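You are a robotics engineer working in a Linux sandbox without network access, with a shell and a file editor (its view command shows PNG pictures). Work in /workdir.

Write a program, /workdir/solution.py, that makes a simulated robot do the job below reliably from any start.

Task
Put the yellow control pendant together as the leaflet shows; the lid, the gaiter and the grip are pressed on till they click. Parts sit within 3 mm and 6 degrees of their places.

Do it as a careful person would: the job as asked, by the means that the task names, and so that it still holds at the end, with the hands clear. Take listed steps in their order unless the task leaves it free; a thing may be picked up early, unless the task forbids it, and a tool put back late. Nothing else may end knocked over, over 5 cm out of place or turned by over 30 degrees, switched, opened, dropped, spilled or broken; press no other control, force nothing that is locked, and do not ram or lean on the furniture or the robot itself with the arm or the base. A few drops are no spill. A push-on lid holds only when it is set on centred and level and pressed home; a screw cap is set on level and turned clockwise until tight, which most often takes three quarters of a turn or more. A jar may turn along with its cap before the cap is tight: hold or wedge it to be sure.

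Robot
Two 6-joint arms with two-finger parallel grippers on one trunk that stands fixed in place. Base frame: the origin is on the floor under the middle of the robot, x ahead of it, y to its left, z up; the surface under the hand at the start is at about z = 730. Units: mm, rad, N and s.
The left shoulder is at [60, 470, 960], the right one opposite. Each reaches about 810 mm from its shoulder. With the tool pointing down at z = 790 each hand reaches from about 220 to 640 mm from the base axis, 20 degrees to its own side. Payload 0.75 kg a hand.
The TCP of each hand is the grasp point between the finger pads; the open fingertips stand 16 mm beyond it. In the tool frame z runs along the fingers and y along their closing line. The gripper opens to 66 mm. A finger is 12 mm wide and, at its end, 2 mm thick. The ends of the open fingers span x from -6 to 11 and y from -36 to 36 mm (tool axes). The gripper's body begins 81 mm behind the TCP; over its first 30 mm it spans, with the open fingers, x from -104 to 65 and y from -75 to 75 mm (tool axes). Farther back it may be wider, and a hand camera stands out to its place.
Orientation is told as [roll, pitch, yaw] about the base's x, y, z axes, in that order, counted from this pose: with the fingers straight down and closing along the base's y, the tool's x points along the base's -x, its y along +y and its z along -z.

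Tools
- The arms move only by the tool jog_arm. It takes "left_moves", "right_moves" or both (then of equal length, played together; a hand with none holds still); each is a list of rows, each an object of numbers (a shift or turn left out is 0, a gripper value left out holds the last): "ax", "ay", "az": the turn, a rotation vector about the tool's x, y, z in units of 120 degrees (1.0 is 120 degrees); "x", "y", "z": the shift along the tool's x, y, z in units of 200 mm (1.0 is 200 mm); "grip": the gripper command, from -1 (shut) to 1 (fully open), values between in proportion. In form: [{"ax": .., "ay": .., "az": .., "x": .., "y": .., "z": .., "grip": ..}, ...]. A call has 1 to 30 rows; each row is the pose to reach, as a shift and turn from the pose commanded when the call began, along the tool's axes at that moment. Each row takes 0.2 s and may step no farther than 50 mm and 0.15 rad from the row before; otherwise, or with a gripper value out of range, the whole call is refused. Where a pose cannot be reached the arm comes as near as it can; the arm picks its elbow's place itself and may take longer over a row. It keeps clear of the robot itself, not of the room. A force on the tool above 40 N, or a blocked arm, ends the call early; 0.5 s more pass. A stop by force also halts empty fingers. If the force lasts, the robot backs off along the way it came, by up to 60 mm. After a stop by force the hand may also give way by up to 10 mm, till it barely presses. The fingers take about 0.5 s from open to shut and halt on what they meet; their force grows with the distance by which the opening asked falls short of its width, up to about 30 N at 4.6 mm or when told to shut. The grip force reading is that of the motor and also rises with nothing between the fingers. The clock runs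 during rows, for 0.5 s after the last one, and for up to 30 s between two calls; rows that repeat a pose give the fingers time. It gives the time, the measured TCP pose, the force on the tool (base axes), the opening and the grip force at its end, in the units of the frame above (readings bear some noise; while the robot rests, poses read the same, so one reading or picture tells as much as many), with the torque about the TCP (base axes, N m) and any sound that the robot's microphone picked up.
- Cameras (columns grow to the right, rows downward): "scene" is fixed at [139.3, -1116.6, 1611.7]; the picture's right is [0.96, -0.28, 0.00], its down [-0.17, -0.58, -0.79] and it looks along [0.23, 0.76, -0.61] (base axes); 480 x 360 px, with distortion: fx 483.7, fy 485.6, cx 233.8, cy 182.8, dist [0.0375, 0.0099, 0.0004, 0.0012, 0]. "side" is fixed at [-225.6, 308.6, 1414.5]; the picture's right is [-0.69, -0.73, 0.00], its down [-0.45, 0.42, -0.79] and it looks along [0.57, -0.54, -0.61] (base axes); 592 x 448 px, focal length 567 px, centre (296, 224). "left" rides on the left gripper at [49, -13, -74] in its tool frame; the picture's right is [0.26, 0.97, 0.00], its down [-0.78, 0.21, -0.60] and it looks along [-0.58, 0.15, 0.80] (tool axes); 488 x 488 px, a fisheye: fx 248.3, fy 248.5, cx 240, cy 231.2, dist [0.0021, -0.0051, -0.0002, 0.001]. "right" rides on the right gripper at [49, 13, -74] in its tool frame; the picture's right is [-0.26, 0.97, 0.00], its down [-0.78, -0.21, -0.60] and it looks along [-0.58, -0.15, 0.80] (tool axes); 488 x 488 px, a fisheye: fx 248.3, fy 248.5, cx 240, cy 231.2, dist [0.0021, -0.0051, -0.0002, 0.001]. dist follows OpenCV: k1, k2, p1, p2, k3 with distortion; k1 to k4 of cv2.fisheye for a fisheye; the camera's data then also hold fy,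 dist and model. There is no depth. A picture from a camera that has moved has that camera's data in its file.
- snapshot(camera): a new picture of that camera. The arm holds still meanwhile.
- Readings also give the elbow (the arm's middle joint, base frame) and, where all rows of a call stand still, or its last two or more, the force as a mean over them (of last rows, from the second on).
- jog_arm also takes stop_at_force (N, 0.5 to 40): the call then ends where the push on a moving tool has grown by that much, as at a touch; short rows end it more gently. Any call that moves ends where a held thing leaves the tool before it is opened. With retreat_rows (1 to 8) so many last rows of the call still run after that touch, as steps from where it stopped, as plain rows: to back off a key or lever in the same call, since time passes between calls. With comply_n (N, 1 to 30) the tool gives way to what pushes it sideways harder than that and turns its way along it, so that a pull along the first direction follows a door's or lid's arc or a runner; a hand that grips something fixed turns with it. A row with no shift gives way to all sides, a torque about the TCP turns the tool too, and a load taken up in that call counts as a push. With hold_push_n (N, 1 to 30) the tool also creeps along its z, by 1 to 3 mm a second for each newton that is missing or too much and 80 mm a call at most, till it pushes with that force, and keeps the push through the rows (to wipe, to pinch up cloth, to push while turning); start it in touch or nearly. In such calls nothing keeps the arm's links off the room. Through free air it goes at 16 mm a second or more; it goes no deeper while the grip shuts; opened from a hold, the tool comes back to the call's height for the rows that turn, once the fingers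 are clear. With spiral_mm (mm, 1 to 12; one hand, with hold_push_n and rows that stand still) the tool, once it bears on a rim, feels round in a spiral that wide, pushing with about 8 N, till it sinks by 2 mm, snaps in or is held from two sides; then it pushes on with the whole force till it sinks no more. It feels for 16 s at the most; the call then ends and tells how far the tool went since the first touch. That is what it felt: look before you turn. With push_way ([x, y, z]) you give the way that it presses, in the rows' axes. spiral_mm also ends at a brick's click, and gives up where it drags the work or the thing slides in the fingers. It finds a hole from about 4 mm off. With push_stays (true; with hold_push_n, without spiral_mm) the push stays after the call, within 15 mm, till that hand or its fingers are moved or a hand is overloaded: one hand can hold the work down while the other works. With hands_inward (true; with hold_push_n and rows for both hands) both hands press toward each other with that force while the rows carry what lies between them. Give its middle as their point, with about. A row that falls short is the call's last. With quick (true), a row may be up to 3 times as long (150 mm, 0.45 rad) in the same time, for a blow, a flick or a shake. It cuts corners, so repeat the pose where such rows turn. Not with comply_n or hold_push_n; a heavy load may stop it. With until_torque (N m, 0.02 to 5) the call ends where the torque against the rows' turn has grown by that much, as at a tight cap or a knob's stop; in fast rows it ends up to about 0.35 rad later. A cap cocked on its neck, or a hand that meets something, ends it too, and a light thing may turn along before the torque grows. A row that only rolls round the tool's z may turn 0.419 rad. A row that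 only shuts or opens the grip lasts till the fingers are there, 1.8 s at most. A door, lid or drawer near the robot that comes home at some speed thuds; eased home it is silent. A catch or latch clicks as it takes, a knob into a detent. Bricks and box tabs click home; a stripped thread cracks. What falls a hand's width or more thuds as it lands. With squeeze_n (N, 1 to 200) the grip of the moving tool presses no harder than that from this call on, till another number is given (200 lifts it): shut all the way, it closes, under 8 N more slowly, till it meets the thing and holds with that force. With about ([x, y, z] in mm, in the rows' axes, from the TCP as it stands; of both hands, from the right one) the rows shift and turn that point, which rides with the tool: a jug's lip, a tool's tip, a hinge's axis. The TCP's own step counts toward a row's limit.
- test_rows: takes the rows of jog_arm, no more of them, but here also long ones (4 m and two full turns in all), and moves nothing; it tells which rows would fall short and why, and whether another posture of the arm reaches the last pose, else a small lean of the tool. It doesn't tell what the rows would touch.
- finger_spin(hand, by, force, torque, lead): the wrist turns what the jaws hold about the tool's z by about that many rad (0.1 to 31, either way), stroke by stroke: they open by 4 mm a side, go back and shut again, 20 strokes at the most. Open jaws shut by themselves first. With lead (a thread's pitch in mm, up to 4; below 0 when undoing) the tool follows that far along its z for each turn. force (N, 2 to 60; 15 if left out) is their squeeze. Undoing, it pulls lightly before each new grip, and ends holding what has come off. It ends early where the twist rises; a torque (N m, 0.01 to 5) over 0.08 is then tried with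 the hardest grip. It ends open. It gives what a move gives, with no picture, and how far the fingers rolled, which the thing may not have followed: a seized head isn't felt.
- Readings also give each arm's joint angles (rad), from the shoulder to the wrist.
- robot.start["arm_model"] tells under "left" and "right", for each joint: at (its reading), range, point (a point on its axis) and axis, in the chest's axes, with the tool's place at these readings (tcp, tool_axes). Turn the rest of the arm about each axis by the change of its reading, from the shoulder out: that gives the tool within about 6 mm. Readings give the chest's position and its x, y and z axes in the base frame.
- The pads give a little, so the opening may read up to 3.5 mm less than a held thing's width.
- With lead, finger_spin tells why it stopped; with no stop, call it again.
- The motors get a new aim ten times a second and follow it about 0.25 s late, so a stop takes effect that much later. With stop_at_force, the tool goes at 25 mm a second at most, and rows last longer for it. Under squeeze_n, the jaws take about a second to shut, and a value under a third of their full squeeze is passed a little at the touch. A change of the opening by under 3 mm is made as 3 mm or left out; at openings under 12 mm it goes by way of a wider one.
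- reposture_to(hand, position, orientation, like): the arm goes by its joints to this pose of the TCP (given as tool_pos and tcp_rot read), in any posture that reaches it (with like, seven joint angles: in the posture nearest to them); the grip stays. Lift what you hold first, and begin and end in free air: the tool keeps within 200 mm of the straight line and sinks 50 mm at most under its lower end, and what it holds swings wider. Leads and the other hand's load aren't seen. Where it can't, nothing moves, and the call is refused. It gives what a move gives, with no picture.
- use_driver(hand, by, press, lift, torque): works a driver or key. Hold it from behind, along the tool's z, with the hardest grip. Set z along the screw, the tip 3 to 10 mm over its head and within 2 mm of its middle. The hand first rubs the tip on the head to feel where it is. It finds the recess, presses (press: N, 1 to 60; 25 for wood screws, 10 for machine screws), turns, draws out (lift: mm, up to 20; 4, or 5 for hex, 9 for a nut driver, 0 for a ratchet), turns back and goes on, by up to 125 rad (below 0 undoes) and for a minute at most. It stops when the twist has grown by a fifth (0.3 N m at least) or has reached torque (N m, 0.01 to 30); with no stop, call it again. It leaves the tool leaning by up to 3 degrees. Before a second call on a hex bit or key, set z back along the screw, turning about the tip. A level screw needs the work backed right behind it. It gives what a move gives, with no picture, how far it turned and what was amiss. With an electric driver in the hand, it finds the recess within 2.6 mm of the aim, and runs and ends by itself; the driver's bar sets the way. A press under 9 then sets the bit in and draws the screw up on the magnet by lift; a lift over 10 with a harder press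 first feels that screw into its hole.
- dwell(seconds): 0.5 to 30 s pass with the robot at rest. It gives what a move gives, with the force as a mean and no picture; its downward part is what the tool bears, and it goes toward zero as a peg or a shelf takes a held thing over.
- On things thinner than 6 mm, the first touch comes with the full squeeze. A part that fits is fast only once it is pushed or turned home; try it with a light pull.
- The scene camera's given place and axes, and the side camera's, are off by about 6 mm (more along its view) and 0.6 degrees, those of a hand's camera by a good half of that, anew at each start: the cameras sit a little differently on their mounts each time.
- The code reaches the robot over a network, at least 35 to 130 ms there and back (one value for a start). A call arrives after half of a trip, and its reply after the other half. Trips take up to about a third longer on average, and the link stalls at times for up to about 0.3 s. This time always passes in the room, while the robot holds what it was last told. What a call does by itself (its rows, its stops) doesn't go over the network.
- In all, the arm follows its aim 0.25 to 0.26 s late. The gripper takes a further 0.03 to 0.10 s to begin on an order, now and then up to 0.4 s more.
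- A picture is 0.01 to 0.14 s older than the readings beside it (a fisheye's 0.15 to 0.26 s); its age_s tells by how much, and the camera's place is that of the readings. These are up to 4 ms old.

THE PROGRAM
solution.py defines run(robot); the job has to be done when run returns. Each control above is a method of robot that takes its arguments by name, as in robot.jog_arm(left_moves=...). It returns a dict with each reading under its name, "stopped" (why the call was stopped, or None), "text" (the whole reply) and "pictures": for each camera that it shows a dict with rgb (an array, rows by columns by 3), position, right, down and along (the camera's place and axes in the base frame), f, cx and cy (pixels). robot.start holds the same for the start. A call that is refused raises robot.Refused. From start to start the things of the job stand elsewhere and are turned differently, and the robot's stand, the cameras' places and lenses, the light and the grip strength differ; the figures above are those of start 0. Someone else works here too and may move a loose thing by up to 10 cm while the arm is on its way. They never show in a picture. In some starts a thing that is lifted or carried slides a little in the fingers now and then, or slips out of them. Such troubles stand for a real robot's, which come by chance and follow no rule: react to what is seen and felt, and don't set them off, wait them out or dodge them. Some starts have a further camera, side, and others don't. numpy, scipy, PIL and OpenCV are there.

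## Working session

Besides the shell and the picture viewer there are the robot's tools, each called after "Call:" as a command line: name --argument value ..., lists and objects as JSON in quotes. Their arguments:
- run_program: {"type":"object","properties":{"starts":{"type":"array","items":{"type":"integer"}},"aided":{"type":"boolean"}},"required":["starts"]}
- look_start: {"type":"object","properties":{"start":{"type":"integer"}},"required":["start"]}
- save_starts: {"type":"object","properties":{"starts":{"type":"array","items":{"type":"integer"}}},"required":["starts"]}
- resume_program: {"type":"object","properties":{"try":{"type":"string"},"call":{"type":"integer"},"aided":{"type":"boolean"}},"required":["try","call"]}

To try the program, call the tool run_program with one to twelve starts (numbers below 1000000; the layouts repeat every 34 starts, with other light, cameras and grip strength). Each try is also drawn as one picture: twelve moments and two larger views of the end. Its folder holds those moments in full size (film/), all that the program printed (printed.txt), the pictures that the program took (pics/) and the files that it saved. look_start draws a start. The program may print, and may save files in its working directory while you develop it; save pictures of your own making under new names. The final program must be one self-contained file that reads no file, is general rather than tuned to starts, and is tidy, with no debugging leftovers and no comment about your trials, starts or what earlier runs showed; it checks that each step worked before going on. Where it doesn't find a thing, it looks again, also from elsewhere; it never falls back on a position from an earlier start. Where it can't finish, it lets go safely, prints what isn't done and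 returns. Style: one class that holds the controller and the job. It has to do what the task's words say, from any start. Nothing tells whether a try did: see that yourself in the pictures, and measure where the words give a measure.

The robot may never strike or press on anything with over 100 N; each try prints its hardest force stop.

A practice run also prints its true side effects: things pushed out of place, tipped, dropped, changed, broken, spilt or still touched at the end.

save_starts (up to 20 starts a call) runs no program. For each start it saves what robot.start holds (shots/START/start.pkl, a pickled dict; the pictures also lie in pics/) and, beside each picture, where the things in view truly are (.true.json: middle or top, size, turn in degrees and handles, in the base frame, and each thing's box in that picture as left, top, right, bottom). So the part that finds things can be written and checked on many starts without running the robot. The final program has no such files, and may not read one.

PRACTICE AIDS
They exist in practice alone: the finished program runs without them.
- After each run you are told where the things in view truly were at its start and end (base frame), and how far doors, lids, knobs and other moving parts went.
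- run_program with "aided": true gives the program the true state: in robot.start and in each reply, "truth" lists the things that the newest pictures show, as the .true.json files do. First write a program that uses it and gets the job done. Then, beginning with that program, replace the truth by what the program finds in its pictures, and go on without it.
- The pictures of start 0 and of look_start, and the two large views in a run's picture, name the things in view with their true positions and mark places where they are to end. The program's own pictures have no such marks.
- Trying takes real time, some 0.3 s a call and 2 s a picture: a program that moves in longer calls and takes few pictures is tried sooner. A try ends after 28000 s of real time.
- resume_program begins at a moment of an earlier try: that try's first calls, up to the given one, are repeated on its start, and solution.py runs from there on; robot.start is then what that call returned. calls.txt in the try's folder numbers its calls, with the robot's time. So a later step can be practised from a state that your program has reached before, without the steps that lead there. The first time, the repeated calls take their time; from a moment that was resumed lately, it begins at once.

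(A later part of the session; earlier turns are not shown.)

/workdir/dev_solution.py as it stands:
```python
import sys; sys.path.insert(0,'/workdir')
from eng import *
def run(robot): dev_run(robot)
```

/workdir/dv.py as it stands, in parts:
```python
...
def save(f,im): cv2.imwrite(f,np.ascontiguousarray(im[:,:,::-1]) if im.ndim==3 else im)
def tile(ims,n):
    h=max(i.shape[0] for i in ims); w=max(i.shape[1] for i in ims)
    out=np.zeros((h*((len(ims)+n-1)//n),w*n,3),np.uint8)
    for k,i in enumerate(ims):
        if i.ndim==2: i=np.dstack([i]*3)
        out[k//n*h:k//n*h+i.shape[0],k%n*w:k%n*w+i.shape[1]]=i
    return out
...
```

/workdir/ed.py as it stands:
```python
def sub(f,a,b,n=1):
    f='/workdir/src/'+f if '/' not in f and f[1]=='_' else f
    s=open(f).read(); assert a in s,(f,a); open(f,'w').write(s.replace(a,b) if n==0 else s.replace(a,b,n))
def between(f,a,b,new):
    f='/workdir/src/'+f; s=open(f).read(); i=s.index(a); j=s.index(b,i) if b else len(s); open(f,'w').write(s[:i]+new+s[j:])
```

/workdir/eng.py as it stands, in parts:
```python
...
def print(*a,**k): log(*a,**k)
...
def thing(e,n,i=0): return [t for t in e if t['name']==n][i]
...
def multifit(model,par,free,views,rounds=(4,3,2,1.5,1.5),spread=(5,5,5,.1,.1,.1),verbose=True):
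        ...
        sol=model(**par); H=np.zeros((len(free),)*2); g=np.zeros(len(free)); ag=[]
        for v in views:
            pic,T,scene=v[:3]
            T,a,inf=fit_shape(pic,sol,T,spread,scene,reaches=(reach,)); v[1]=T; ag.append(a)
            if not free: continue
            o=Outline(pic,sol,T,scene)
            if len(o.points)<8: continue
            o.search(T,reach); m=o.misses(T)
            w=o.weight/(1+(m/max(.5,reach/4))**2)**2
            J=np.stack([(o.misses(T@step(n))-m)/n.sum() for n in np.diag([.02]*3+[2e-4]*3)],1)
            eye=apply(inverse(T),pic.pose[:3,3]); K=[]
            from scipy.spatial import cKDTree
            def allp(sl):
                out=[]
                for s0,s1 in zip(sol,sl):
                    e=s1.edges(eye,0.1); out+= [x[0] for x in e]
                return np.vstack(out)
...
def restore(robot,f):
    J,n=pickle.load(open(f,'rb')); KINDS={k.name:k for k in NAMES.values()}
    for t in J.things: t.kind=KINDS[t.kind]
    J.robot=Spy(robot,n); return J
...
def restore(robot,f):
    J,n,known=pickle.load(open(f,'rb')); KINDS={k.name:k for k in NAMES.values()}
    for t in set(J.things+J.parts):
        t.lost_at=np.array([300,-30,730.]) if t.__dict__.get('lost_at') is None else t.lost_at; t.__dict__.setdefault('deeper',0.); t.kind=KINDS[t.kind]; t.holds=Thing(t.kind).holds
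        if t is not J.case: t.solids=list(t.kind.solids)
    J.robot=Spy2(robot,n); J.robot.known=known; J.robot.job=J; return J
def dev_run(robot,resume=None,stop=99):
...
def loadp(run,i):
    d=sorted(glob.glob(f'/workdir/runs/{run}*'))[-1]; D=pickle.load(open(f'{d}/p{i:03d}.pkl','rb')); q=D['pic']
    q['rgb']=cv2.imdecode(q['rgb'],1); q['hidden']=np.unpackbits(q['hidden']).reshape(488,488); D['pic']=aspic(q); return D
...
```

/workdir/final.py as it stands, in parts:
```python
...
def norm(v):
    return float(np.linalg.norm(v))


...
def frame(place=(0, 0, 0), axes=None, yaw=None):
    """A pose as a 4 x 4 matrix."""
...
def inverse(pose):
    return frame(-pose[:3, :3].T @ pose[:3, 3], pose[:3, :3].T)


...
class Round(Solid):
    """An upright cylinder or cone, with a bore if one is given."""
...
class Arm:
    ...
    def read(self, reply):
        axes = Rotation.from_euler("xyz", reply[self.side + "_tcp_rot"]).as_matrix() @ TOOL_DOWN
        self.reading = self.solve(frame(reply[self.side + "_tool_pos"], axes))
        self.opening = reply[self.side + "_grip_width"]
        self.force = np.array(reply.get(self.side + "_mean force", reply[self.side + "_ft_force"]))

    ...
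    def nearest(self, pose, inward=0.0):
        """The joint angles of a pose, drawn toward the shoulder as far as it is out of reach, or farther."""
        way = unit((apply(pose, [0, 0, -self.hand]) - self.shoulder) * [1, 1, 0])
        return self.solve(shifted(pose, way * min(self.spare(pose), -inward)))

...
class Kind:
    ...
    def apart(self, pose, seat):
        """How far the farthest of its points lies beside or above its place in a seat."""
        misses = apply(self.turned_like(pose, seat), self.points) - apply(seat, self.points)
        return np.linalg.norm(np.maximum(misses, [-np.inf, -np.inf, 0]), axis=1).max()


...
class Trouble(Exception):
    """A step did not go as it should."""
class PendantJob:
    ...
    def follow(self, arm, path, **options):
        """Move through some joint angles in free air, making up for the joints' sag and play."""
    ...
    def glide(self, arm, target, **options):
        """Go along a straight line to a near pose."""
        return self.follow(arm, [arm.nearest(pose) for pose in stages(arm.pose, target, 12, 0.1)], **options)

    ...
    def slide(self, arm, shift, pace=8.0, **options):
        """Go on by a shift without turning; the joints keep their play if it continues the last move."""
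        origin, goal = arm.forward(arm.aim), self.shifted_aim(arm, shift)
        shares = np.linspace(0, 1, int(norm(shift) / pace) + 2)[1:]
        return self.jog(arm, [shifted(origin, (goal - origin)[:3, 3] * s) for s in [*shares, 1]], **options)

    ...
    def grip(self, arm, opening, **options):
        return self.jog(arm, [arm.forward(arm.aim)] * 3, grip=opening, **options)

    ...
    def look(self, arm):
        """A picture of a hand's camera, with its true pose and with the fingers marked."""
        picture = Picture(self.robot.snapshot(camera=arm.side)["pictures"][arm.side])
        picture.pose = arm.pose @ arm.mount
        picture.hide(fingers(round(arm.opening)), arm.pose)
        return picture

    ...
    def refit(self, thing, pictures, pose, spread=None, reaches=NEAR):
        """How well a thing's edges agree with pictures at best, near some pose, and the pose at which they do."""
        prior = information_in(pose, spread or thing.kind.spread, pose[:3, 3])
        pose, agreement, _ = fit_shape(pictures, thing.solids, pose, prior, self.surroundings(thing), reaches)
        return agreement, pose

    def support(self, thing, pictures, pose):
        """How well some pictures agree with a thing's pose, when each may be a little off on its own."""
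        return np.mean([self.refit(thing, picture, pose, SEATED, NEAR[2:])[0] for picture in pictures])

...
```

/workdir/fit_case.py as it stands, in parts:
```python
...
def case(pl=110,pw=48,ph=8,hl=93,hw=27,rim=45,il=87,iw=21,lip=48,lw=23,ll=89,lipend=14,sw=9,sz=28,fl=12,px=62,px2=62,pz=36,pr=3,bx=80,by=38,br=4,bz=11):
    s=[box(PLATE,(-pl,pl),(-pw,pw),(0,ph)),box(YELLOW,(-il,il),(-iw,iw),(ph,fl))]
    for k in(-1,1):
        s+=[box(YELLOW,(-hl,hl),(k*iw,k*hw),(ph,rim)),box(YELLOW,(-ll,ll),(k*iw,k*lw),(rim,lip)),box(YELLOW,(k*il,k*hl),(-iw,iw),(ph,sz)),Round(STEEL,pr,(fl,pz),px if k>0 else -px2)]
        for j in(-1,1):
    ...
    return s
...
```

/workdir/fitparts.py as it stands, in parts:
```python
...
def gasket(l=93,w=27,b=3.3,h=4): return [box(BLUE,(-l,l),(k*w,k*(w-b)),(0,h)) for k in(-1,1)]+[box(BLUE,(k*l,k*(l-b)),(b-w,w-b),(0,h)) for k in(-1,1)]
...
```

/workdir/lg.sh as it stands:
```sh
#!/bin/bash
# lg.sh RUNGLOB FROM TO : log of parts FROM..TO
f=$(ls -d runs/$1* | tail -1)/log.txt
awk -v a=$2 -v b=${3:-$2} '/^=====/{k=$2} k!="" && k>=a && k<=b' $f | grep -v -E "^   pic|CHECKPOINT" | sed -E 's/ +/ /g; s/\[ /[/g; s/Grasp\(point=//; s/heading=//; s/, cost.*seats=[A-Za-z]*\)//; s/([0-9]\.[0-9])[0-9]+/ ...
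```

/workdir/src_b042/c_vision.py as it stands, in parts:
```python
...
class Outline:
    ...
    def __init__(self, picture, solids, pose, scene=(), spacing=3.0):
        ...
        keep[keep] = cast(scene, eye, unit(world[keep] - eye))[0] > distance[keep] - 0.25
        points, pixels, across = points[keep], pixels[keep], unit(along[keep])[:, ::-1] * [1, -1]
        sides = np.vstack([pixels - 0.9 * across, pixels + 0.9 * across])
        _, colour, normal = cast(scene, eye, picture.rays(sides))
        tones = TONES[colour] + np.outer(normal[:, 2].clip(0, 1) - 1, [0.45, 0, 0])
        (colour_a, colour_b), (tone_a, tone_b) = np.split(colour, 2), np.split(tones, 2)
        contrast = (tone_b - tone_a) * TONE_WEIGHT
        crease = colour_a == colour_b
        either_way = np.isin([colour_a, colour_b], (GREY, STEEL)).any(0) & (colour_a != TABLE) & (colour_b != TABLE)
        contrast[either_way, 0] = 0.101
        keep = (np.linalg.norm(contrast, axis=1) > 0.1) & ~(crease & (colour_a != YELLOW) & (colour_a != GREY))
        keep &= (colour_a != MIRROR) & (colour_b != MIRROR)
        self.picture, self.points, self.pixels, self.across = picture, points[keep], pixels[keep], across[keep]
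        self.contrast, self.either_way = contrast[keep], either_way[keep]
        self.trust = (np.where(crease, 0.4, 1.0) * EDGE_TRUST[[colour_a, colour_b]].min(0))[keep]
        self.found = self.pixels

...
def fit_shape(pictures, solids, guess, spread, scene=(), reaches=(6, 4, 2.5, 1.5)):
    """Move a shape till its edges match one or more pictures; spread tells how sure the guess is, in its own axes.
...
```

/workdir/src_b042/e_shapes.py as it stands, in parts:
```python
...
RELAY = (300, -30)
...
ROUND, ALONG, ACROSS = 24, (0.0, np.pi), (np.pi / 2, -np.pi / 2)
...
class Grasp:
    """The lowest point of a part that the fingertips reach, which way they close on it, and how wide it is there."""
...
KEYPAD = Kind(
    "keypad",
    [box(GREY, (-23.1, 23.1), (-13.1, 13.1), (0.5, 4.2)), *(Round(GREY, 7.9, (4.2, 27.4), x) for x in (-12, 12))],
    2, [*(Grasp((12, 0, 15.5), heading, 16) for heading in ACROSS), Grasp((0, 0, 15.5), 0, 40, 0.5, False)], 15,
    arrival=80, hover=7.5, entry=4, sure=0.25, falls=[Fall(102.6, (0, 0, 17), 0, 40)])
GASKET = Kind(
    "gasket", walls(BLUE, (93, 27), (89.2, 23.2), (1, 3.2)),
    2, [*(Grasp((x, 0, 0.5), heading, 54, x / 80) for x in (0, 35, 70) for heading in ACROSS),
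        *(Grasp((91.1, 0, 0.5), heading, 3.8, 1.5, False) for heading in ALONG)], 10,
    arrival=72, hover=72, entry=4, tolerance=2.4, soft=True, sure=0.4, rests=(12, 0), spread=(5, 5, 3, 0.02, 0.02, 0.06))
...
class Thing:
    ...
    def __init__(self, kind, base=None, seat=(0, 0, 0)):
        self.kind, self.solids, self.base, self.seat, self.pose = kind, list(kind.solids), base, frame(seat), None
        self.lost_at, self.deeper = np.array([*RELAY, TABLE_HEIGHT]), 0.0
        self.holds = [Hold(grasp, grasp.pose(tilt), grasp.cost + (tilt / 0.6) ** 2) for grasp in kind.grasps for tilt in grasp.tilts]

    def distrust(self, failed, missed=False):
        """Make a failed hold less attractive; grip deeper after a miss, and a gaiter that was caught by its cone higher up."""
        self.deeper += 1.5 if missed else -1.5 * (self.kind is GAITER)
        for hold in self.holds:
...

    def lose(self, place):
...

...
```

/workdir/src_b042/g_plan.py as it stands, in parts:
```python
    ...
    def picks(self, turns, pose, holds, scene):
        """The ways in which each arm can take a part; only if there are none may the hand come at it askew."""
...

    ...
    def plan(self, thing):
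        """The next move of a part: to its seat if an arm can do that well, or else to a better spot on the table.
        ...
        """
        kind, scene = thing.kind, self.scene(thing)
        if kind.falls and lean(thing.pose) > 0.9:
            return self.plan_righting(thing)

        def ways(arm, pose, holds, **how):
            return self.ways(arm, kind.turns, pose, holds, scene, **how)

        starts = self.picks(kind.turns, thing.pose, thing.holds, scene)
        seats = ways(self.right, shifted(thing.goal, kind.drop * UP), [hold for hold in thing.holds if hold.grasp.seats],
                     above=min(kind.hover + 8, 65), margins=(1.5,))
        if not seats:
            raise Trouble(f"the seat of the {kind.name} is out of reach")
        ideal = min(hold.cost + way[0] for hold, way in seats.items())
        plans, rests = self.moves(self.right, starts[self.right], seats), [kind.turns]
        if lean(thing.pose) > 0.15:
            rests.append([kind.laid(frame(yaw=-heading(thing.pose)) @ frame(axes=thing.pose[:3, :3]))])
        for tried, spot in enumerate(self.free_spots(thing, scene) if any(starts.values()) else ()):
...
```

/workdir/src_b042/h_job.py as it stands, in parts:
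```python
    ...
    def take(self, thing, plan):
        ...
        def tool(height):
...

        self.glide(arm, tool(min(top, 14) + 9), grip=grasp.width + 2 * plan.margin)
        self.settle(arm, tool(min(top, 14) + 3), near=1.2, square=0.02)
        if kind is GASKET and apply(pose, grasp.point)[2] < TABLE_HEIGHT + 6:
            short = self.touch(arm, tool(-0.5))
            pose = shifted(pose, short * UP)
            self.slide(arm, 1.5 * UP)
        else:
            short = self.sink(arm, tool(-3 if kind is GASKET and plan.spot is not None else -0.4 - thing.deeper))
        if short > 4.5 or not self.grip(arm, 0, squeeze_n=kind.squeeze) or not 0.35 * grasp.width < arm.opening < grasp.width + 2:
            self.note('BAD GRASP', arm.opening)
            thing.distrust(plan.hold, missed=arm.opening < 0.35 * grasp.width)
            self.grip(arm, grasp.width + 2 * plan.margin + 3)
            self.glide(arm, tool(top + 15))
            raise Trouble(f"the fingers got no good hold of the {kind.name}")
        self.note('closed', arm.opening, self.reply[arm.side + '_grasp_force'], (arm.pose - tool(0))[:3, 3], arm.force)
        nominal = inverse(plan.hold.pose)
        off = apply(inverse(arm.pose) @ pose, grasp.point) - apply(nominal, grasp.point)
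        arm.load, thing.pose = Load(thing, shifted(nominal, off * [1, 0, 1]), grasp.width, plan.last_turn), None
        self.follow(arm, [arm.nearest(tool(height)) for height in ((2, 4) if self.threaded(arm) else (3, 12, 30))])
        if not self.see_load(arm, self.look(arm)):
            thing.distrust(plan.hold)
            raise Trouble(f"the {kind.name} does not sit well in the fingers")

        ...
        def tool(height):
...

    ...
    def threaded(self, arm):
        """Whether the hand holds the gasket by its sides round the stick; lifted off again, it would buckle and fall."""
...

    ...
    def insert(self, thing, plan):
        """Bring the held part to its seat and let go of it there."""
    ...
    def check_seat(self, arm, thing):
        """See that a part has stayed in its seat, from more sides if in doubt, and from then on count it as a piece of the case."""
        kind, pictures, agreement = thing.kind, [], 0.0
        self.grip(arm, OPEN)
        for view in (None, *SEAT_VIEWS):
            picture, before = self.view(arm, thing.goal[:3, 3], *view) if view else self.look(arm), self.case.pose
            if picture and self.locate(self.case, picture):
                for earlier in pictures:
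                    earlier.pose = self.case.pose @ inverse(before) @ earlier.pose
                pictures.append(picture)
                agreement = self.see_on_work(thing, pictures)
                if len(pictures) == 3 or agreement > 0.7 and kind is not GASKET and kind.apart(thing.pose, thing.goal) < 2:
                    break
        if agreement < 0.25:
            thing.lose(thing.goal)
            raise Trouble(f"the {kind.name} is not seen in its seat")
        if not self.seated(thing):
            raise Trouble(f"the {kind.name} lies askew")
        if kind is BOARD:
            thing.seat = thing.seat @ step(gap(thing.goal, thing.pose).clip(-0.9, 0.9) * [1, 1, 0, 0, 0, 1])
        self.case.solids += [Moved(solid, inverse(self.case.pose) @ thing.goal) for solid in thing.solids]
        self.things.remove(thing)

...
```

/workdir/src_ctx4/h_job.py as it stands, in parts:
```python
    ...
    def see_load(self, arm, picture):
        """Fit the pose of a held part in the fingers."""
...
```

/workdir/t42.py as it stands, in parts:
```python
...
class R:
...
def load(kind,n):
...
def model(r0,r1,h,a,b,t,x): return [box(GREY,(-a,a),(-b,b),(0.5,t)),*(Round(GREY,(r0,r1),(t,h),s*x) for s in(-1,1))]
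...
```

```bash
cd /workdir; sed -i 's/            o.search(T,reach); m=o.misses(T)\r\?$/            ow=o.search(T,reach); m=o.misses(T)/; s/w=o.weight\//w=ow\//' eng.py; python t42.py; cat src/b_pal.py | head -32
```

```text
seat
3 agree 0.58 {'r0': 7.86, 'r1': 7.58, 'h': 27.44, 'a': 23.41, 'b': 13.54, 't': 4.36, 'x': 12.03}
2 agree 0.75 {'r0': 7.83, 'r1': 7.53, 'h': 27.47, 'a': 23.48, 'b': 13.63, 't': 4.37, 'x': 12.04}
1.5 agree 0.77 {'r0': 7.81, 'r1': 7.49, 'h': 27.49, 'a': 23.51, 'b': 13.66, 't': 4.34, 'x': 12.03}
1.5 agree 0.78 {'r0': 7.79, 'r1': 7.46, 'h': 27.53, 'a': 23.52, 'b': 13.67, 't': 4.3, 'x': 12.02}
sd {'r0': 0.08, 'r1': 0.06, 'h': 0.44, 'a': 0.07, 'b': 0.04, 't': 0.45, 'x': 0.06}
hand
3 agree 0.56 {'r0': 7.91, 'r1': 7.75, 'h': 26.97, 'a': 23.28, 'b': 13.07, 't': 3.77, 'x': 12.07}
2 agree 0.60 {'r0': 7.92, 'r1': 7.78, 'h': 26.76, 'a': 23.36, 'b': 13.05, 't': 3.59, 'x': 12.11}
1.5 agree 0.61 {'r0': 7.94, 'r1': 7.81, 'h': 26.61, 'a': 23.42, 'b': 13.04, 't': 3.5, 'x': 12.14}
1.5 agree 0.61 {'r0': 7.94, 'r1': 7.82, 'h': 26.49, 'a': 23.47, 'b': 13.04, 't': 3.45, 'x': 12.15}
sd {'r0': 0.06, 'r1': 0.04, 'h': 0.3, 'a': 0.1, 'b': 0.05, 't': 0.33, 'x': 0.06}
table
3 agree 0.56 {'r0': 7.92, 'r1': 7.74, 'h': 26.94, 'a': 23.22, 'b': 13.12, 't': 4.02, 'x': 12.05}
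2 agree 0.58 {'r0': 7.92, 'r1': 7.77, 'h': 26.75, 'a': 23.25, 'b': 13.13, 't': 3.98, 'x': 12.07}
1.5 agree 0.59 {'r0': 7.91, 'r1': 7.8, 'h': 26.63, 'a': 23.26, 'b': 13.12, 't': 4.0, 'x': 12.08}
1.5 agree 0.61 {'r0': 7.89, 'r1': 7.82, 'h': 26.53, 'a': 23.26, 'b': 13.12, 't': 4.03, 'x': 12.08}
sd {'r0': 0.08, 'r1': 0.06, 'h': 0.43, 'a': 0.13, 'b': 0.07, 't': 0.48, 'x': 0.08}


# ---------------------------------------------------------------- colours

TABLE, PLATE, YELLOW, BLACK, RED, GREY, STEEL, GREEN, WHITE, BLUE, WOOD, GOLD, MIRROR = range(13)
# For each colour: its lightness, redness and yellowness beside the table's, how much these vary, and how sharp its edges are.
PALETTE = np.array([
    (0.00, 0.00, 0.00, 0.11, 0.03, 0.05, 1.0),
    (-0.49, 0.07, -0.01, 0.20, 0.04, 0.06, 1.0),
    (-0.35, 0.27, 0.75, 0.25, 0.09, 0.22, 1.0),
    (-1.15, 0.04, -0.09, 0.18, 0.07, 0.09, 1.0),
    (-0.65, 0.80, 0.02, 0.22, 0.22, 0.07, 1.0),
    (-0.38, 0.04, -0.07, 0.16, 0.03, 0.05, 1.0),
    (0.15, 0.02, -0.11, 0.20, 0.03, 0.05, 0.6),
    (-0.69, -0.36, 0.28, 0.18, 0.15, 0.10, 1.0),
    (0.15, 0.04, -0.05, 0.20, 0.04, 0.06, 1.0),
    (-0.60, -0.10, -0.27, 0.22, 0.08, 0.13, 1.0),
    (-0.24, 0.24, 0.28, 0.20, 0.06, 0.08, 1.0),
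    (-0.45, 0.15, 0.52, 0.25, 0.12, 0.16, 0.6),
    (0.00, 0.00, 0.00, 1.00, 0.10, 0.10, 0.0)], np.float32)
TONES, TONE_SPREADS, EDGE_TRUST = PALETTE[:, :3], PALETTE[:, 3:6], PALETTE[:, 6]
TONE_WEIGHT = np.array([0.45, 1.3, 1.0])
EDGE_NOISE = 0.9
LENS_RIM = 1.05
HAND_ROW = 425
TABLE_HEIGHT = 730.0
WORK_AREA = np.array([(170.0, -620.0), (760.0, 340.0)])
# The leaflet stands behind the work and faces the robot.
LEAFLET_AREA, LEAFLET_TURNS = np.array([(580.0, -520.0), (920.0, 200.0)]), np.radians([-130, -50])
```

```bash
cd /workdir; cat > t43.py <<'E'
from t42 import *
import eng,itertools
S=[v for v in V if v[0]=='seat']; groups={}
for v in S: groups.setdefault(v[1],[]).append(v)
def variant(tag,solids):
    res=[]; pe=[]
    for run,vs in groups.items():
        if len(vs)<2: continue
        J=restore(R(),f'runs/{run}/ck_5.pkl'); th=J.parts[5]; th.solids=solids; J.note=lambda *a:None; C=vs[-1][4]; J.case.pose=C; pics=[]
        for v in vs[:3]:
            p=loadp(run,v[2])['pic']; p.pose=C@inverse(v[4])@p.pose; pics.append(p)
        ag,T=J.refit(th,pics,th.goal,SEATED); res.append((ag,J.support(th,pics,T),KEYPAD.apart(T,th.goal)))
    res=np.array(res); print(tag,'joint min/med %.2f %.2f support %.2f %.2f apart med/max %.1f %.1f'%(res[:,0].min(),np.median(res[:,0]),res[:,1].min(),np.median(res[:,1]),np.median(res[:,2]),res[:,2].max()),end=' | ')
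    for kind,n in(('hand',2),('table',1)):
        a=np.array([fit_shape(p,solids,T,(1.5,1.5,1.5,.03,.03,.03) if kind=='hand' else (4,4,3,.004,.004,.1),sc,NEAR[-2:] if kind=='hand' else NEAR)[1] for p,T,sc in load(kind,n)]); print(kind,'%.2f %.2f %.2f'%(a.min(),np.percentile(a,25),np.median(a)),end=' ')
    print()
variant('old',KEYPAD.solids)
variant('mid',model(7.85,7.65,26.9,23.4,13.3,4.0,12.05))
variant('mid2',model(7.85,7.55,27,23.4,13.45,4.0,12.05))
E
python t43.py; python - <<'E'
from ed import *
sub('c_vision.py','''either_way = np.isin([colour_a, colour_b], (GREY, STEEL)).any(0) & (colour_a != TABLE) & (colour_b != TABLE)''','''either_way = np.isin([colour_a, colour_b], (GREY, STEEL)).any(0) & ~np.isin([colour_a, colour_b], (TABLE, WHITE)).any(0)''')
E
python t43.py
```

```text
old joint min/med 0.25 0.48 support 0.22 0.48 apart med/max 1.5 3.3 | hand 0.15 0.40 0.58 table 0.34 0.56 0.64 
mid joint min/med 0.27 0.65 support 0.22 0.68 apart med/max 1.6 3.0 | hand 0.18 0.45 0.53 table 0.34 0.57 0.63 
mid2 joint min/med 0.28 0.69 support 0.27 0.76 apart med/max 1.7 3.1 | hand 0.23 0.46 0.52 table 0.35 0.55 0.62 
old joint min/med 0.40 0.51 support 0.43 0.52 apart med/max 1.5 2.9 | hand 0.12 0.34 0.50 table 0.34 0.56 0.64 
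mid joint min/med 0.48 0.69 support 0.47 0.70 apart med/max 1.6 2.7 | hand 0.13 0.37 0.51 table 0.34 0.57 0.63 
mid2 joint min/med 0.51 0.75 support 0.50 0.73 apart med/max 1.4 2.2 | hand 0.13 0.38 0.50 table 0.35 0.55 0.62 
```

```bash
cd /workdir; python - <<'E'
from ed import *
sub('e_shapes.py','''[box(GREY, (-23.1, 23.1), (-13.1, 13.1), (0.5, 4.2)), *(Round(GREY, 7.9, (4.2, 27.4), x) for x in (-12, 12))]''','''[box(GREY, (-23.4, 23.4), (-13.4, 13.4), (0.5, 4)), *(Round(GREY, (7.85, 7.55), (4, 27), x) for x in (-12, 12))]''')
sub('h_job.py','''agreement > 0.7 and kind is not GASKET and kind.apart''','''agreement > 0.7 and kind not in (KEYPAD, GASKET) and kind.apart''')
E
ls runs/042_start210/pics | grep png | tail -32 | tr '\n' ' '; grep -n snapshot runs/042_start210/calls.txt | tail -32 | awk '{printf "%s ",$2}'
```

```text
297_right.png 304_right.png 320_right.png 333_right.png 336_right.png 338_right.png 343_right.png 345_right.png 353_right.png 355_right.png 361_right.png 369_right.png 373_right.png 375_right.png 377_right.png 381_right.png 392_right.png 396_right.png 398_right.png 400_right.png 402_right.png 404_right.png 415_right.png 417_right.png 419_right.png 421_right.png 424_right.png 437_right.png 439_right.png 441_right.png 444_right.png 446_right.png 463.9 476.5 500.0 517.1 524.8 531.4 536.3 540.9 553.1 556.4 564.7 573.0 578.5 583.7 591.4 603.9 625.5 634.2 639.2 645.4 649.5 660.1 679.0 684.0 690.0 694.4 705.1 728.5 733.5 739.3 743.7 754.2 
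```

```bash
cd /workdir; cat > fv.py <<'E'
# fv.py RUN size ids... : pictures of a final run
import sys,cv2,numpy as np,glob,dv
size=int(sys.argv[2]); ims=[]
for a in sys.argv[3:]:
    f=[x for x in glob.glob(f'runs/{sys.argv[1]}*/pics/{int(a):03d}_*.png')][0]; im=cv2.imread(f)[...,::-1]
    im=np.clip(255*(im/255.)**.75,0,255).astype(np.uint8); im=cv2.resize(im[::-1,::-1][50:,25:463],(size,size),interpolation=cv2.INTER_AREA); cv2.putText(im,a,(4,16),0,.5,(255,255,0),1); ims.append(im)
dv.save('v/a.png',dv.tile(ims,min(len(ims),max(1,1400//size))))
E
python fv.py 042_start210 230 373 381 392 396 398 404 415 417 424 437 439 446
```

```text
(no output)
```

View /workdir/v/a.png

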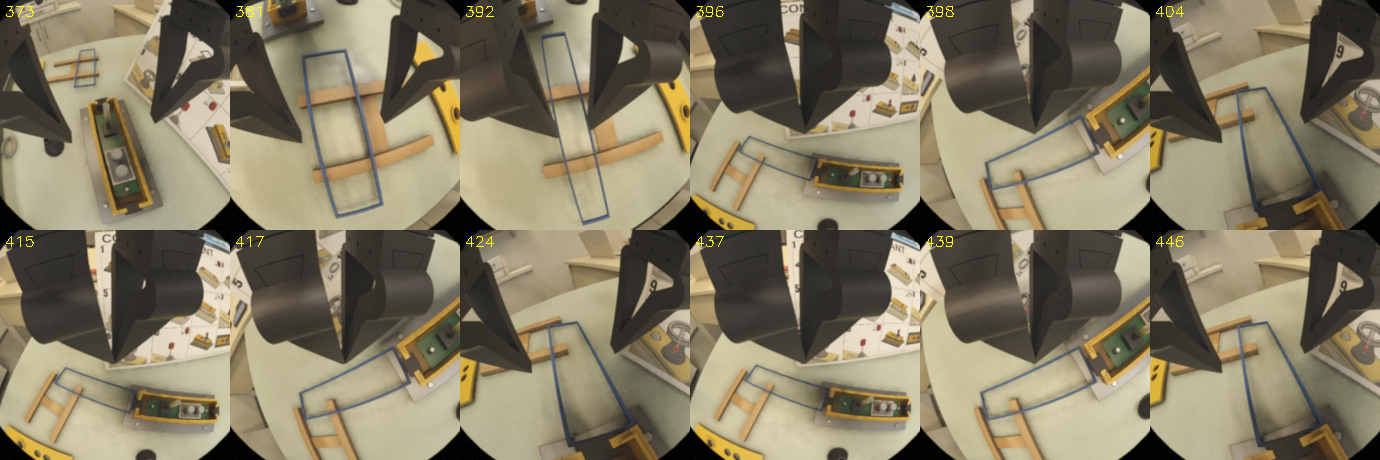

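```bash
cd /workdir; awk '$2>655 && $2<682' runs/042_start210/calls.txt | tr '\n' ';'; cat > solution.py <<'E'
def run(robot):
    def show(tag,r): print(tag,r['right_tool_pos'],r['right_tcp_rot'],r['right_grip_width'],r['right_grasp_force'],r.get('stopped'),[(t['centre'],t['tilt']) for t in r.get('truth',[]) if 'gasket' in t['name']])
    show('start',robot.start)
    r=robot.snapshot(camera='right'); show('pic',dict(robot.start,truth=r.get('truth',[])))
    for k in range(8):
        r=robot.jog_arm(right_moves=[{'z':-1.5/200}]*2); show(k,r)
    robot.snapshot(camera='right')
E
```

```text
359 660.0 s jog_arm;360 660.1 s snapshot;361 661.2 s jog_arm;362 662.2 s jog_arm;363 664.6 s jog_arm;364 667.1 s jog_arm;365 669.5 s jog_arm;366 670.7 s jog_arm;367 672.8 s jog_arm;368 674.6 s jog_arm;369 678.8 s jog_arm;370 679.0 s snapshot;
```

Call:
resume_program --try "042_start210" --call 367 --aided true

```text
start 210: the program ran to its end; ended at 684 s after 10 calls; force stops 0; side effects: cp gasket is still touched; picture: runs/044_start210/film.png
truly, at the start (base frame, mm): pendant case middle [431.0, -195.0, 754.0], turned 85.0 degrees; slot grommet middle [250.0, -368.0, 739.0], turned 121.0 degrees; damper ring middle [400.0, -361.0, 736.0], turned -55.0 degrees; slot grommet middle [222.0, -207.0, 739.0], turned 16.0 degrees; damper ring middle [265.0, -162.0, 736.0], turned 91.0 degrees; joystick board middle [357.0, 89.0, 779.0], turned -103.0 degrees; rubber keypad middle [461.0, -394.0, 744.0], turned 45.0 degrees; lid gasket middle [438.0, 70.0, 744.0], turned -103.0 degrees; clamp collar middle [203.0, -116.0, 734.0], turned 163.0 degrees; pendant lid middle [273.0, 95.0, 738.0], turned 91.0 degrees; stick gaiter middle [324.0,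 -142.0, 747.0], turned 133.0 degrees; stick grip middle [237.0, -318.0, 743.0], turned -26.0 degrees; wooden board rest middle [401.0, 79.0, 736.0], turned -103.0 degrees; pendant leaflet middle [660.0, -205.0, 863.0], turned -76.0 degrees
truly, at the end (base frame, mm): pendant case middle [431.0, -195.0, 754.0], turned 85.0 degrees; slot grommet middle [423.0, -285.0, 765.0], turned 85.0 degrees; damper ring middle [437.0, -133.0, 752.0], turned -167.0 degrees; slot grommet middle [439.0, -105.0, 765.0], turned -97.0 degrees; damper ring middle [426.0, -257.0, 752.0], turned 118.0 degrees; joystick board middle [431.0, -194.0, 795.0], turned 85.0 degrees; rubber keypad middle [429.0, -219.0, 774.0], turned 85.0 degrees; lid gasket middle [462.0, -7.0, 743.0], turned -100.0 degrees; clamp collar middle [203.0, -116.0, 734.0], turned 163.0 degrees; pendant lid middle [273.0, 95.0, 738.0], turned 91.0 degrees; stick gaiter middle [324.0, -142.0, 747.0], turned 133.0 degrees; stick grip middle [237.0, -318.0, 743.0], turned -26.0 degrees; wooden board rest middle [400.0, 78.0, 736.0], turned -103.0 degrees; pendant leaflet middle [660.0, -205.0, 863.0], turned -76.0 degrees
start [461.2, -42.3, 761.0] [0.159, -0.253, 1.272] 51.9 8.8 None [([465.0, -7.0, 743.0], 10)]
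pic [461.2, -42.3, 761.0] [0.159, -0.253, 1.272] 51.9 8.8 None [([466.0, -6.0, 743.0], 10)]
0 [462.0, -41.7, 761.3] [0.155, -0.257, 1.274] 48.4 8.8 None [([466.0, -6.0, 743.0], 11)]
1 [462.0, -41.7, 761.2] [0.155, -0.257, 1.274] 49.4 12.1 None [([466.0, -6.0, 743.0], 11)]
2 [461.5, -42.0, 761.2] [0.155, -0.258, 1.272] 51.6 8.9 None [([466.0, -6.0, 743.0], 10)]
3 [458.9, -43.1, 761.7] [0.164, -0.248, 1.276] 45.0 5.1 None [([463.0, -7.0, 743.0], 12)]
4 [459.2, -42.8, 762.2] [0.162, -0.25, 1.277] 42.2 8.0 None [([463.0, -7.0, 743.0], 12)]
5 [458.7, -42.9, 763.1] [0.166, -0.248, 1.278] 36.7 4.1 None [([462.0, -7.0, 743.0], 14)]
6 [458.9, -43.6, 762.6] [0.164, -0.248, 1.278] 25.7 6.9 None [([462.0, -7.0, 743.0], 13)]
7 [458.2, -43.8, 762.7] [0.167, -0.246, 1.276] 25.4 8.3 None [([462.0, -7.0, 743.0], 13)]
```

```bash
cd /workdir; python - <<'E'
from ed import *
sub('e_shapes.py','''        *(Grasp((91.1, 0, 0.5), heading, 3.8, 1.5, False) for heading in ALONG)], 10,''','''        *(Grasp((91.1, 0, 0.5), heading, 3.8, 1.5, False) for heading in ALONG),
        *(Grasp((0, 25.1, 0.5), heading, 3.8, 1.5, False) for heading in ACROSS)], 10,''')
sub('e_shapes.py','''        self.lost_at, self.deeper = np.array([*RELAY, TABLE_HEIGHT]), 0.0''','''        self.lost_at, self.deeper, self.snagged = np.array([*RELAY, TABLE_HEIGHT]), 0.0, False''')
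sub('g_plan.py','''        starts = self.picks(kind.turns, thing.pose, thing.holds, scene)
''','''        usable = [hold for hold in thing.holds if not (thing.snagged and hold.grasp.seats)]
        starts = self.picks(kind.turns, thing.pose, usable, scene)
''')
between('h_job.py','''        if short > 4.5 or not self.grip(arm, 0, squeeze_n=kind.squeeze)''','''            self.note('BAD GRASP\'''','''        held = short < 4.5 and self.grip(arm, 0, squeeze_n=kind.squeeze) and 0.35 * grasp.width < arm.opening < grasp.width + 2
        if held and kind is GASKET and grasp.seats and norm((pose - thing.goal)[:2, 3]) > 25:
            held = self.squash(arm, thing)
        if not held:
''')
sub('h_job.py','''    def take(self, thing, plan):''','''    def squash(self, arm, gasket):
        """Ease the gasket up till it gives between the fingers; if it is snagged and gave only in the air, it would fall."""
        start = arm.pose
        for _ in range(14):
            if arm.opening < 32 or (arm.pose - start)[2, 3] > 4:
                break
            self.slide(arm, 1.5 * UP)
            self.note('squash', (arm.pose - start)[:3, 3], arm.opening)
        if arm.opening >= 32:
            gasket.snagged = True
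            self.glide(arm, start)
        return 15 < arm.opening and not gasket.snagged

    def take(self, thing, plan):''')
sub('h_job.py','''        self.follow(arm, [arm.nearest(tool(height)) for height in ((2, 4) if self.threaded(arm) else (3, 12, 30))])
        if not self.see_load(arm, self.look(arm)):
            thing.distrust(plan.hold)
            raise Trouble(f"the {kind.name} does not sit well in the fingers")
''','''        try:
            self.follow(arm, [arm.nearest(tool(height)) for height in ((2, 4) if self.threaded(arm) else (3, 12, 30))])
            if not self.see_load(arm, self.look(arm)):
                raise Trouble(f"the {kind.name} does not sit well in the fingers")
        except Trouble:
            thing.distrust(plan.hold)
            raise
        thing.snagged = False
''')
E
sed -i "s/t.__dict__.setdefault('deeper',0.);/t.__dict__.setdefault('deeper',0.); t.__dict__.setdefault('snagged',False);/" eng.py
cat > solution.py <<'E'
import sys; sys.path.insert(0,'/workdir')
import eng
from eng import *
def run(robot):
    old=eng.restore
    def rs(r,f):
        J=old(r,f)
        for a in J.arms: a.read(r.start); a.aim=a.reading+a.sag(a.reading)
        J.parts[6].lose(frame([460,-9,743])); J.parts[6].snagged=SNAG
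        return J
    eng.restore=rs; dev_run(robot,'/workdir/runs/043_start210/ck_6.pkl',7)
SNAG=False
E
grep -h "closed" runs/03[589]*/log.txt runs/04[03]*/log.txt | awk '$3>21.5 && $3<49 {print $3}' | sort -n | uniq -c | awk '{printf "%s:%s ",$2,$1}'
```

```text
21.6:5 21.7:2 21.8:5 21.9:1 22.0:1 22.2:4 22.3:2 22.6:4 22.7:1 22.8:2 22.9:1 25.2:6 25.4:3 25.5:8 25.6:4 25.7:3 25.8:10 25.9:4 26.0:4 26.1:2 26.2:1 26.3:2 26.4:1 26.5:1 27.6:1 28.4:1 29.8:1 35.0:1 37.7:1 48.6:3 48.7:1 48.8:2 
```

Call:
resume_program --try "042_start210" --call 358 --aided true

```text
start 210: the program ran to its end; ended at 781 s after 64 calls; force stops 0; side effects: none; picture: runs/045_start210/film.png
truly, at the start (base frame, mm): pendant case middle [431.0, -195.0, 754.0], turned 85.0 degrees; slot grommet middle [250.0, -368.0, 739.0], turned 121.0 degrees; damper ring middle [400.0, -361.0, 736.0], turned -55.0 degrees; slot grommet middle [222.0, -207.0, 739.0], turned 16.0 degrees; damper ring middle [265.0, -162.0, 736.0], turned 91.0 degrees; joystick board middle [357.0, 89.0, 779.0], turned -103.0 degrees; rubber keypad middle [461.0, -394.0, 744.0], turned 45.0 degrees; lid gasket middle [438.0, 70.0, 744.0], turned -103.0 degrees; clamp collar middle [203.0, -116.0, 734.0], turned 163.0 degrees; pendant lid middle [273.0, 95.0, 738.0], turned 91.0 degrees; stick gaiter middle [324.0, -142.0, 747.0], turned 133.0 degrees; stick grip middle [237.0, -318.0, 743.0], turned -26.0 degrees; wooden board rest middle [401.0, 79.0, 736.0], turned -103.0 degrees; pendant leaflet middle [660.0, -205.0, 863.0], turned -76.0 degrees
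truly, at the end (base frame, mm): pendant case middle [431.0, -195.0, 754.0], turned 85.0 degrees; slot grommet middle [423.0, -285.0, 765.0], turned 85.0 degrees; damper ring middle [437.0, -133.0, 752.0], turned -167.0 degrees; slot grommet middle [439.0, -105.0, 765.0], turned -95.0 degrees; damper ring middle [426.0, -257.0, 752.0], turned 118.0 degrees; joystick board middle [431.0, -194.0, 795.0], turned 85.0 degrees; rubber keypad middle [429.0, -219.0, 774.0], turned 85.0 degrees; lid gasket middle [431.0, -195.0, 776.0], turned 85.0 degrees; clamp collar middle [203.0, -116.0, 734.0], turned 163.0 degrees; pendant lid middle [273.0, 95.0, 738.0], turned 91.0 degrees; stick gaiter middle [324.0, -142.0, 747.0], turned 133.0 degrees; stick grip middle [237.0, -318.0, 743.0], turned -26.0 degrees; wooden board rest middle [399.0, 78.0, 736.0], turned -104.0 degrees; pendant leaflet middle [660.0, -205.0, 863.0], turned -76.0 degrees
Stopped: dev stop. Not fitted: lid, gaiter, collar, grip cpu 18
```

```bash
cd /workdir; ./lg.sh 045 6 | grep -v -E "step|locate case|travel" | head -30; grep -n "def squash" -A14 src/h_job.py
```

```text
===== 6 gasket cpu 1
 MOVED lid gasket [438.0, 70.0, 744.0] -103.0 0 -> [465.0, -7.0, 743.0] -100.0 10
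[652.7] suspect gasket 0.9 0.9 err [2. 2. -12.] yaw 0 tilt 0/10
[668.0] examine gasket 0.7 err [-2. -1. -2.] yaw -1 tilt 8/10
[668.0] PLAN gasket right 1.4 (35, 0, 0.5) 54 15.8 None
[678.6] locate gasket 0.9 0.9 [0.1 0.5 1.8 20.3 -7.7 1.0]
[686.9] at grasp [1.1 -0.4 0.4] [-1.6 -2.3 0.5]
[689.9] squash [-0.1 -0. 0. ] 53.4
[691.4] squash [-0.3 -0.1 0.1] 53.2
 WIDTH 348 right 53.2 -> 52.3 7.6 t 692.4
[692.4] squash [-0.4 -0. 0.2] 52.3
[693.4] squash [-0.5 -0.3 0.3] 52.3
 WIDTH 350 right 52.3 -> 51.9 10.0 t 694.4
[694.4] squash [-0.6 -0.3 0.4] 51.9
 WIDTH 351 right 51.9 -> 51.4 8.0 t 695.4
[695.4] squash [-1.3 -0.7 0.5] 51.4
 WIDTH 352 right 51.4 -> 45.2 3.3 t 696.4
[696.4] squash [-2.8 -1.2 0.9] 45.2
 WIDTH 353 right 45.2 -> 37.3 1.2 t 697.5
[697.5] squash [-2.8 -0.6 1.2] 37.3
 WIDTH 354 right 37.3 -> 25.7 6.4 t 698.7
[698.7] squash [-3.5 -1.8 1.3] 25.7
[698.7] closed 25.7 6.4 [-2.4 -1.3 1.0] [-0.2 0.7 0. ]
 WIDTH 355 right 25.7 -> 25.4 8.5 t 700.1
[700.1] load 0.9 True [1.5 -0.4 1.6 -0.2 65.7 1.7] 25.4
[708.9] load 0.8 True [-0.1 0.0 1.1 1.1 39.4 2.8] 25.4
[716.8] load 0.8 True [0.0 -0.0 0.2 0.3 -0.8 0.8] 25.4
[725.1] lined up [-0.2 -0.2 71.6] [-4.6 -2.0 5.6]
 WIDTH 368 right 25.4 -> 52.6 11.2 t 727.3
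[727.3] down 40 [1.2 0.6 40.3] [-0.1 -0.7 0.3] 52.6
57:    def squash(self, arm, gasket):
58-        """Ease the gasket up till it gives between the fingers; if it is snagged and gave only in the air, it would fall."""
59-        start = arm.pose
60-        for _ in range(14):
61-            if arm.opening < 32 or (arm.pose - start)[2, 3] > 4:
62-                break
63-            self.slide(arm, 1.5 * UP)
64-            self.note('squash', (arm.pose - start)[:3, 3], arm.opening)
65-        if arm.opening >= 32:
66-            gasket.snagged = True
67-            self.glide(arm, start)
68-        return 15 < arm.opening and not gasket.snagged
69-
70-    def take(self, thing, plan):
71-        """Pick a part up; for a gasket that lies flat, the fingertips first feel for the table."""
```

```bash
cd /workdir; grep -H -A4 -E "closed (35.0|37.7|29.8)" runs/03[589]*/log.txt runs/04[03]*/log.txt | grep -E "closed|load|WIDTH" | sed -E 's/runs.//; s/.log.txt//; s/\[[^]]*\]//g' | cut -c1-100; sed -i 's/^SNAG=False/SNAG=True/' solution.py
```

```text
035_start123: closed 37.7 13.4  
035_start123- load 0.647  37.7
038_start130: closed 29.8 2.6  
038_start130-   WIDTH 354 right 29.8 -> 25.4 8.7 t 630.9
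038_start130- load 0.992 True  25.4
043_start213: closed 35.0 1  
043_start213-   WIDTH 458 right 35.0 -> 26.0 8.6 t 834.7
043_start213- load 0.992 True  26.0
```

Call:
resume_program --try "042_start210" --call 358 --aided true

```text
start 210: the program ran to its end; ended at 974 s after 153 calls; force stops 0; side effects: none; picture: runs/046_start210/film.png
truly, at the start (base frame, mm): pendant case middle [431.0, -195.0, 754.0], turned 85.0 degrees; slot grommet middle [250.0, -368.0, 739.0], turned 121.0 degrees; damper ring middle [400.0, -361.0, 736.0], turned -55.0 degrees; slot grommet middle [222.0, -207.0, 739.0], turned 16.0 degrees; damper ring middle [265.0, -162.0, 736.0], turned 91.0 degrees; joystick board middle [357.0, 89.0, 779.0], turned -103.0 degrees; rubber keypad middle [461.0, -394.0, 744.0], turned 45.0 degrees; lid gasket middle [438.0, 70.0, 744.0], turned -103.0 degrees; clamp collar middle [203.0, -116.0, 734.0], turned 163.0 degrees; pendant lid middle [273.0, 95.0, 738.0], turned 91.0 degrees; stick gaiter middle [324.0, -142.0, 747.0], turned 133.0 degrees; stick grip middle [237.0, -318.0, 743.0], turned -26.0 degrees; wooden board rest middle [401.0, 79.0, 736.0], turned -103.0 degrees; pendant leaflet middle [660.0, -205.0, 863.0], turned -76.0 degrees
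truly, at the end (base frame, mm): pendant case middle [431.0, -195.0, 754.0], turned 85.0 degrees; slot grommet middle [423.0, -284.0, 765.0], turned 85.0 degrees; slot grommet middle [439.0, -105.0, 765.0], turned -95.0 degrees; joystick board middle [431.0, -194.0, 795.0], turned 85.0 degrees; rubber keypad middle [429.0, -219.0, 774.0], turned 85.0 degrees; lid gasket middle [431.0, -195.0, 776.0], turned -95.0 degrees; clamp collar middle [203.0, -116.0, 734.0], turned 163.0 degrees; pendant lid middle [273.0, 95.0, 738.0], turned 91.0 degrees; stick gaiter middle [324.0, -142.0, 747.0], turned 133.0 degrees; stick grip middle [237.0, -318.0, 743.0], turned -26.0 degrees; wooden board rest middle [400.0, 78.0, 736.0], turned -103.0 degrees; pendant leaflet middle [660.0, -205.0, 863.0], turned -76.0 degrees
[755.0] the gasket slipped out of the fingers
[890.8] the gasket lies askew
Stopped: dev stop. Not fitted: lid, gaiter, collar, grip cpu 55
```

```bash
cd /workdir; ./lg.sh 046 6 | grep -v -E "step|locate case|travel|WIDTH" | head -60
```

```text
===== 6 gasket cpu 1
 MOVED lid gasket [438.0, 70.0, 744.0] -103.0 0 -> [465.0, -7.0, 743.0] -100.0 10
[652.7] suspect gasket 0.9 0.9 err [1. 2. -12.] yaw 0 tilt 0/10
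[668.0] examine gasket 0.7 err [-2. -1. -2.] yaw -1 tilt 8/10
[694.2] PLAN gasket right 3.2 (0, 25.1, 0.5) 3.8 15.8 (array([319.8, -40.5]), 0)
[698.8] locate gasket 0.9 0.9 [0.3 0.2 -0. -1.9 -11. 2.5]
[710.6] at grasp [-0.4 -0.4 -0.8] [-2.7 -2.6 1.1]
[712.6] closed 2.9 11.6 [-0.2 -0.0 -4.3] [-1.9 -2.0 0.7]
 MOVED slot grommet [439.0, -105.0, 765.0] -97.0 0 -> [439.0, -106.0, 775.0] -95.0 6
[714.0] load 0.9 True [0.6 -0.1 0.6 -5.5 -27.1 8.2] 2.9
[718.3] load 0.9 True [1.6 0.1 0.4 -0.7 -10.8 -0.8] 2.9
[725.4] aside [-0.1 0.5 6.8] [-3.7 -6.1 9.2]
[728.2] PLAN gasket right 0.5 (0, 0, 0.5) 54 0 None
 MOVED lid gasket [322.0, -40.0, 757.0] -165.0 2 -> [321.0, -41.0, 732.0] -165.0 0
[738.3] locate gasket 0.9 0.9 [-1.2 -0.5 1.2 0.0 -2.4 -7.3]
[746.6] touch [-0.7 -0.0 0.0] [-0.3 -2.6 1.2]
[747.7] touch [-0.6 0.0 -0.0] [-1.5 -4. 4.9]
[753.1] closed 25.2 9.2 [-0.6 0.9 -0.3] [-0.5 -2.0 2.1]
 STOP 370 stopped in row 4 (right hand): the held thing left the tool; the commanded pose is now the measured one
[755.0] SLIP gasket [318.3 -38.3 780.7]
[755.0] TROUBLE the gasket slipped out of the fingers TRUE [143.8 123. -43.6] yaw -70 tilt 0 at [321.0, -41.0, 732.0]
 MOVED lid gasket [321.0, -41.0, 732.0] -165.0 0 -> [321.0, -35.0, 732.0] -165.0 0
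[763.0] suspect gasket 0.6 0.8 err [-2. -0. 1.] yaw 0 tilt 3/0
[778.4] examine gasket 0.9 err [-3. 0. 0.] yaw 0 tilt 0/0
[778.4] PLAN gasket right 0.7 (0, 0, 0.5) 54 0.4 None
[792.6] locate gasket 0.9 0.9 [0.5 -0.5 0.8 -7.7 -2.4 -2.8]
[805.8] touch [-0.2 -0.6 -0.0] [-1.2 -2.2 0.2]
[806.9] touch [-0.1 -0.3 -0.4] [-1.1 -3.8 3.1]
[807.9] touch [-0.1 -0.2 -0.5] [-2.2 -4.9 4. ]
[812.0] squash [0.2 0.3 0. ] 27.2
[812.0] closed 27.2 4.3 [0.8 0.9 -0.4] [-0.3 -0.6 2. ]
[813.6] load 0.9 True [-0.9 -0.2 0.1 0.3 1.3 -2.7 ] 25.5
[824.7] load 0.9 True [-0.7 -0.0 0.0 0.5 -4.5 -0.8 ] 25.5
[832.8] load 0.8 True [-0.2 0.0 -0.0 0.4 -0.9 -0.3 ] 25.5
[838.7] lined up [0.1 0.3 71.2] [-7.0 -3.7 1.5 ]
[840.9] down 40 [-0.5 -0.4 39.9 ] [0. -1.2 1.3] 52.6
[840.9] load 0.7 True [0.6 0.0 -0.0 -0.3 5.7 2.3] 52.6
[843.8] down 12 [0.1 0.9 13.3] [0.3 0. 0.4] 53.3
[843.8] load 0.9 True [0.7 0.0 0.8 -1.2 -4.7 0.9] 53.3
[846.3] down 6 [0.3 0.8 5.9] [0.5 -0.1 2. ] 53.3
 MOVED slot grommet [439.0, -106.0, 775.0] -95.0 7 -> [439.0, -105.0, 765.0] -95.0 0
[853.4] load 0.9 True [0.0 -0.0 -0.4 -2.0 5.7 -0.2] 53.3
[853.4] glance 0.5 [-0.0 0.2 0.6 -0.9 -1.9 1.8]
[860.1] wiggle 1 [-0.0 -0.1 1.7] [-0.9 -2.9 5.7] 53.3
[860.1] load 0.9 True [-0.2 -0.0 0.0 -0.3 -0.9 -0.3] 53.3
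[860.1] glance 0.6 [-0. -0. 0.1 1.0 1.0 -1.0]
[866.7] wiggle 2 [0.2 -0.1 1.4] [0. 0. 7.1] 53.3
[866.7] load 0.9 True [-0.3 0.0 0.3 0.0 -3.1 -0.1] 53.3
[866.7] glance 0.6 [0.2 -0.3 0.0 -0.7 -0.2 -1.1]
[873.3] wiggle 3 [-0.3 -1.0 1.3 ] [-1.1 -0.9 5.5] 53.3
[873.3] load 0.9 True [0.2 0.0 0.4 -1.7 7.0 -1.2] 53.3
[873.3] end [-0.3 -0.8 1.6]
[878.8] SEAT gasket 1 0.9 0.9 [0.2 0.0 1.4 -3.3 20.6 0.6 ] 3.4 TRUE [1. 0.1 2.4] yaw 0 tilt 1 at [431.0, -194.0, 778.0]
[883.3] SEAT gasket 2 0.9 0.9 [0.0 0.0 1.5 -4.8 17.8 -0.2] 3.3 TRUE [1. 0.1 2.4] yaw 0 tilt 1 at [431.0, -194.0, 778.0]
[890.8] SEAT gasket 3 0.9 0.9 [0.1 0.0 1.4 3.7 19.1 0.5] 3.3 TRUE [1. 0.1 2.4] yaw 0 tilt 1 at [431.0, -194.0, 778.0]
[890.8] TROUBLE the gasket lies askew TRUE [1. 0.1 2.4] yaw 0 tilt 1 at [431.0, -194.0, 778.0]
[890.8] PLAN gasket right 0.5 (0, 0, 0.5) 54 1.1 None
[903.6] locate gasket 0.9 0.9 [-0.3 0.2 1.5 -24.1 -7.6 -1.5]
[912.2] at grasp [0.3 0.6 1.3] [0.2 -0.5 0.5]
[913.2] at grasp [0.3 0.6 -0.1] [0.4 0.6 1. ]
```

```bash
cd /workdir; python build.py; cp dev_solution.py solution.py; rm -rf src_b047; cp -r src src_b047; df -h /workdir | tail -1
```

```text
unused arg outer_edges eye
1938 lines; >130: 16 >140: []
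/dev/vda        252G  7.4G   74G  10% /
```

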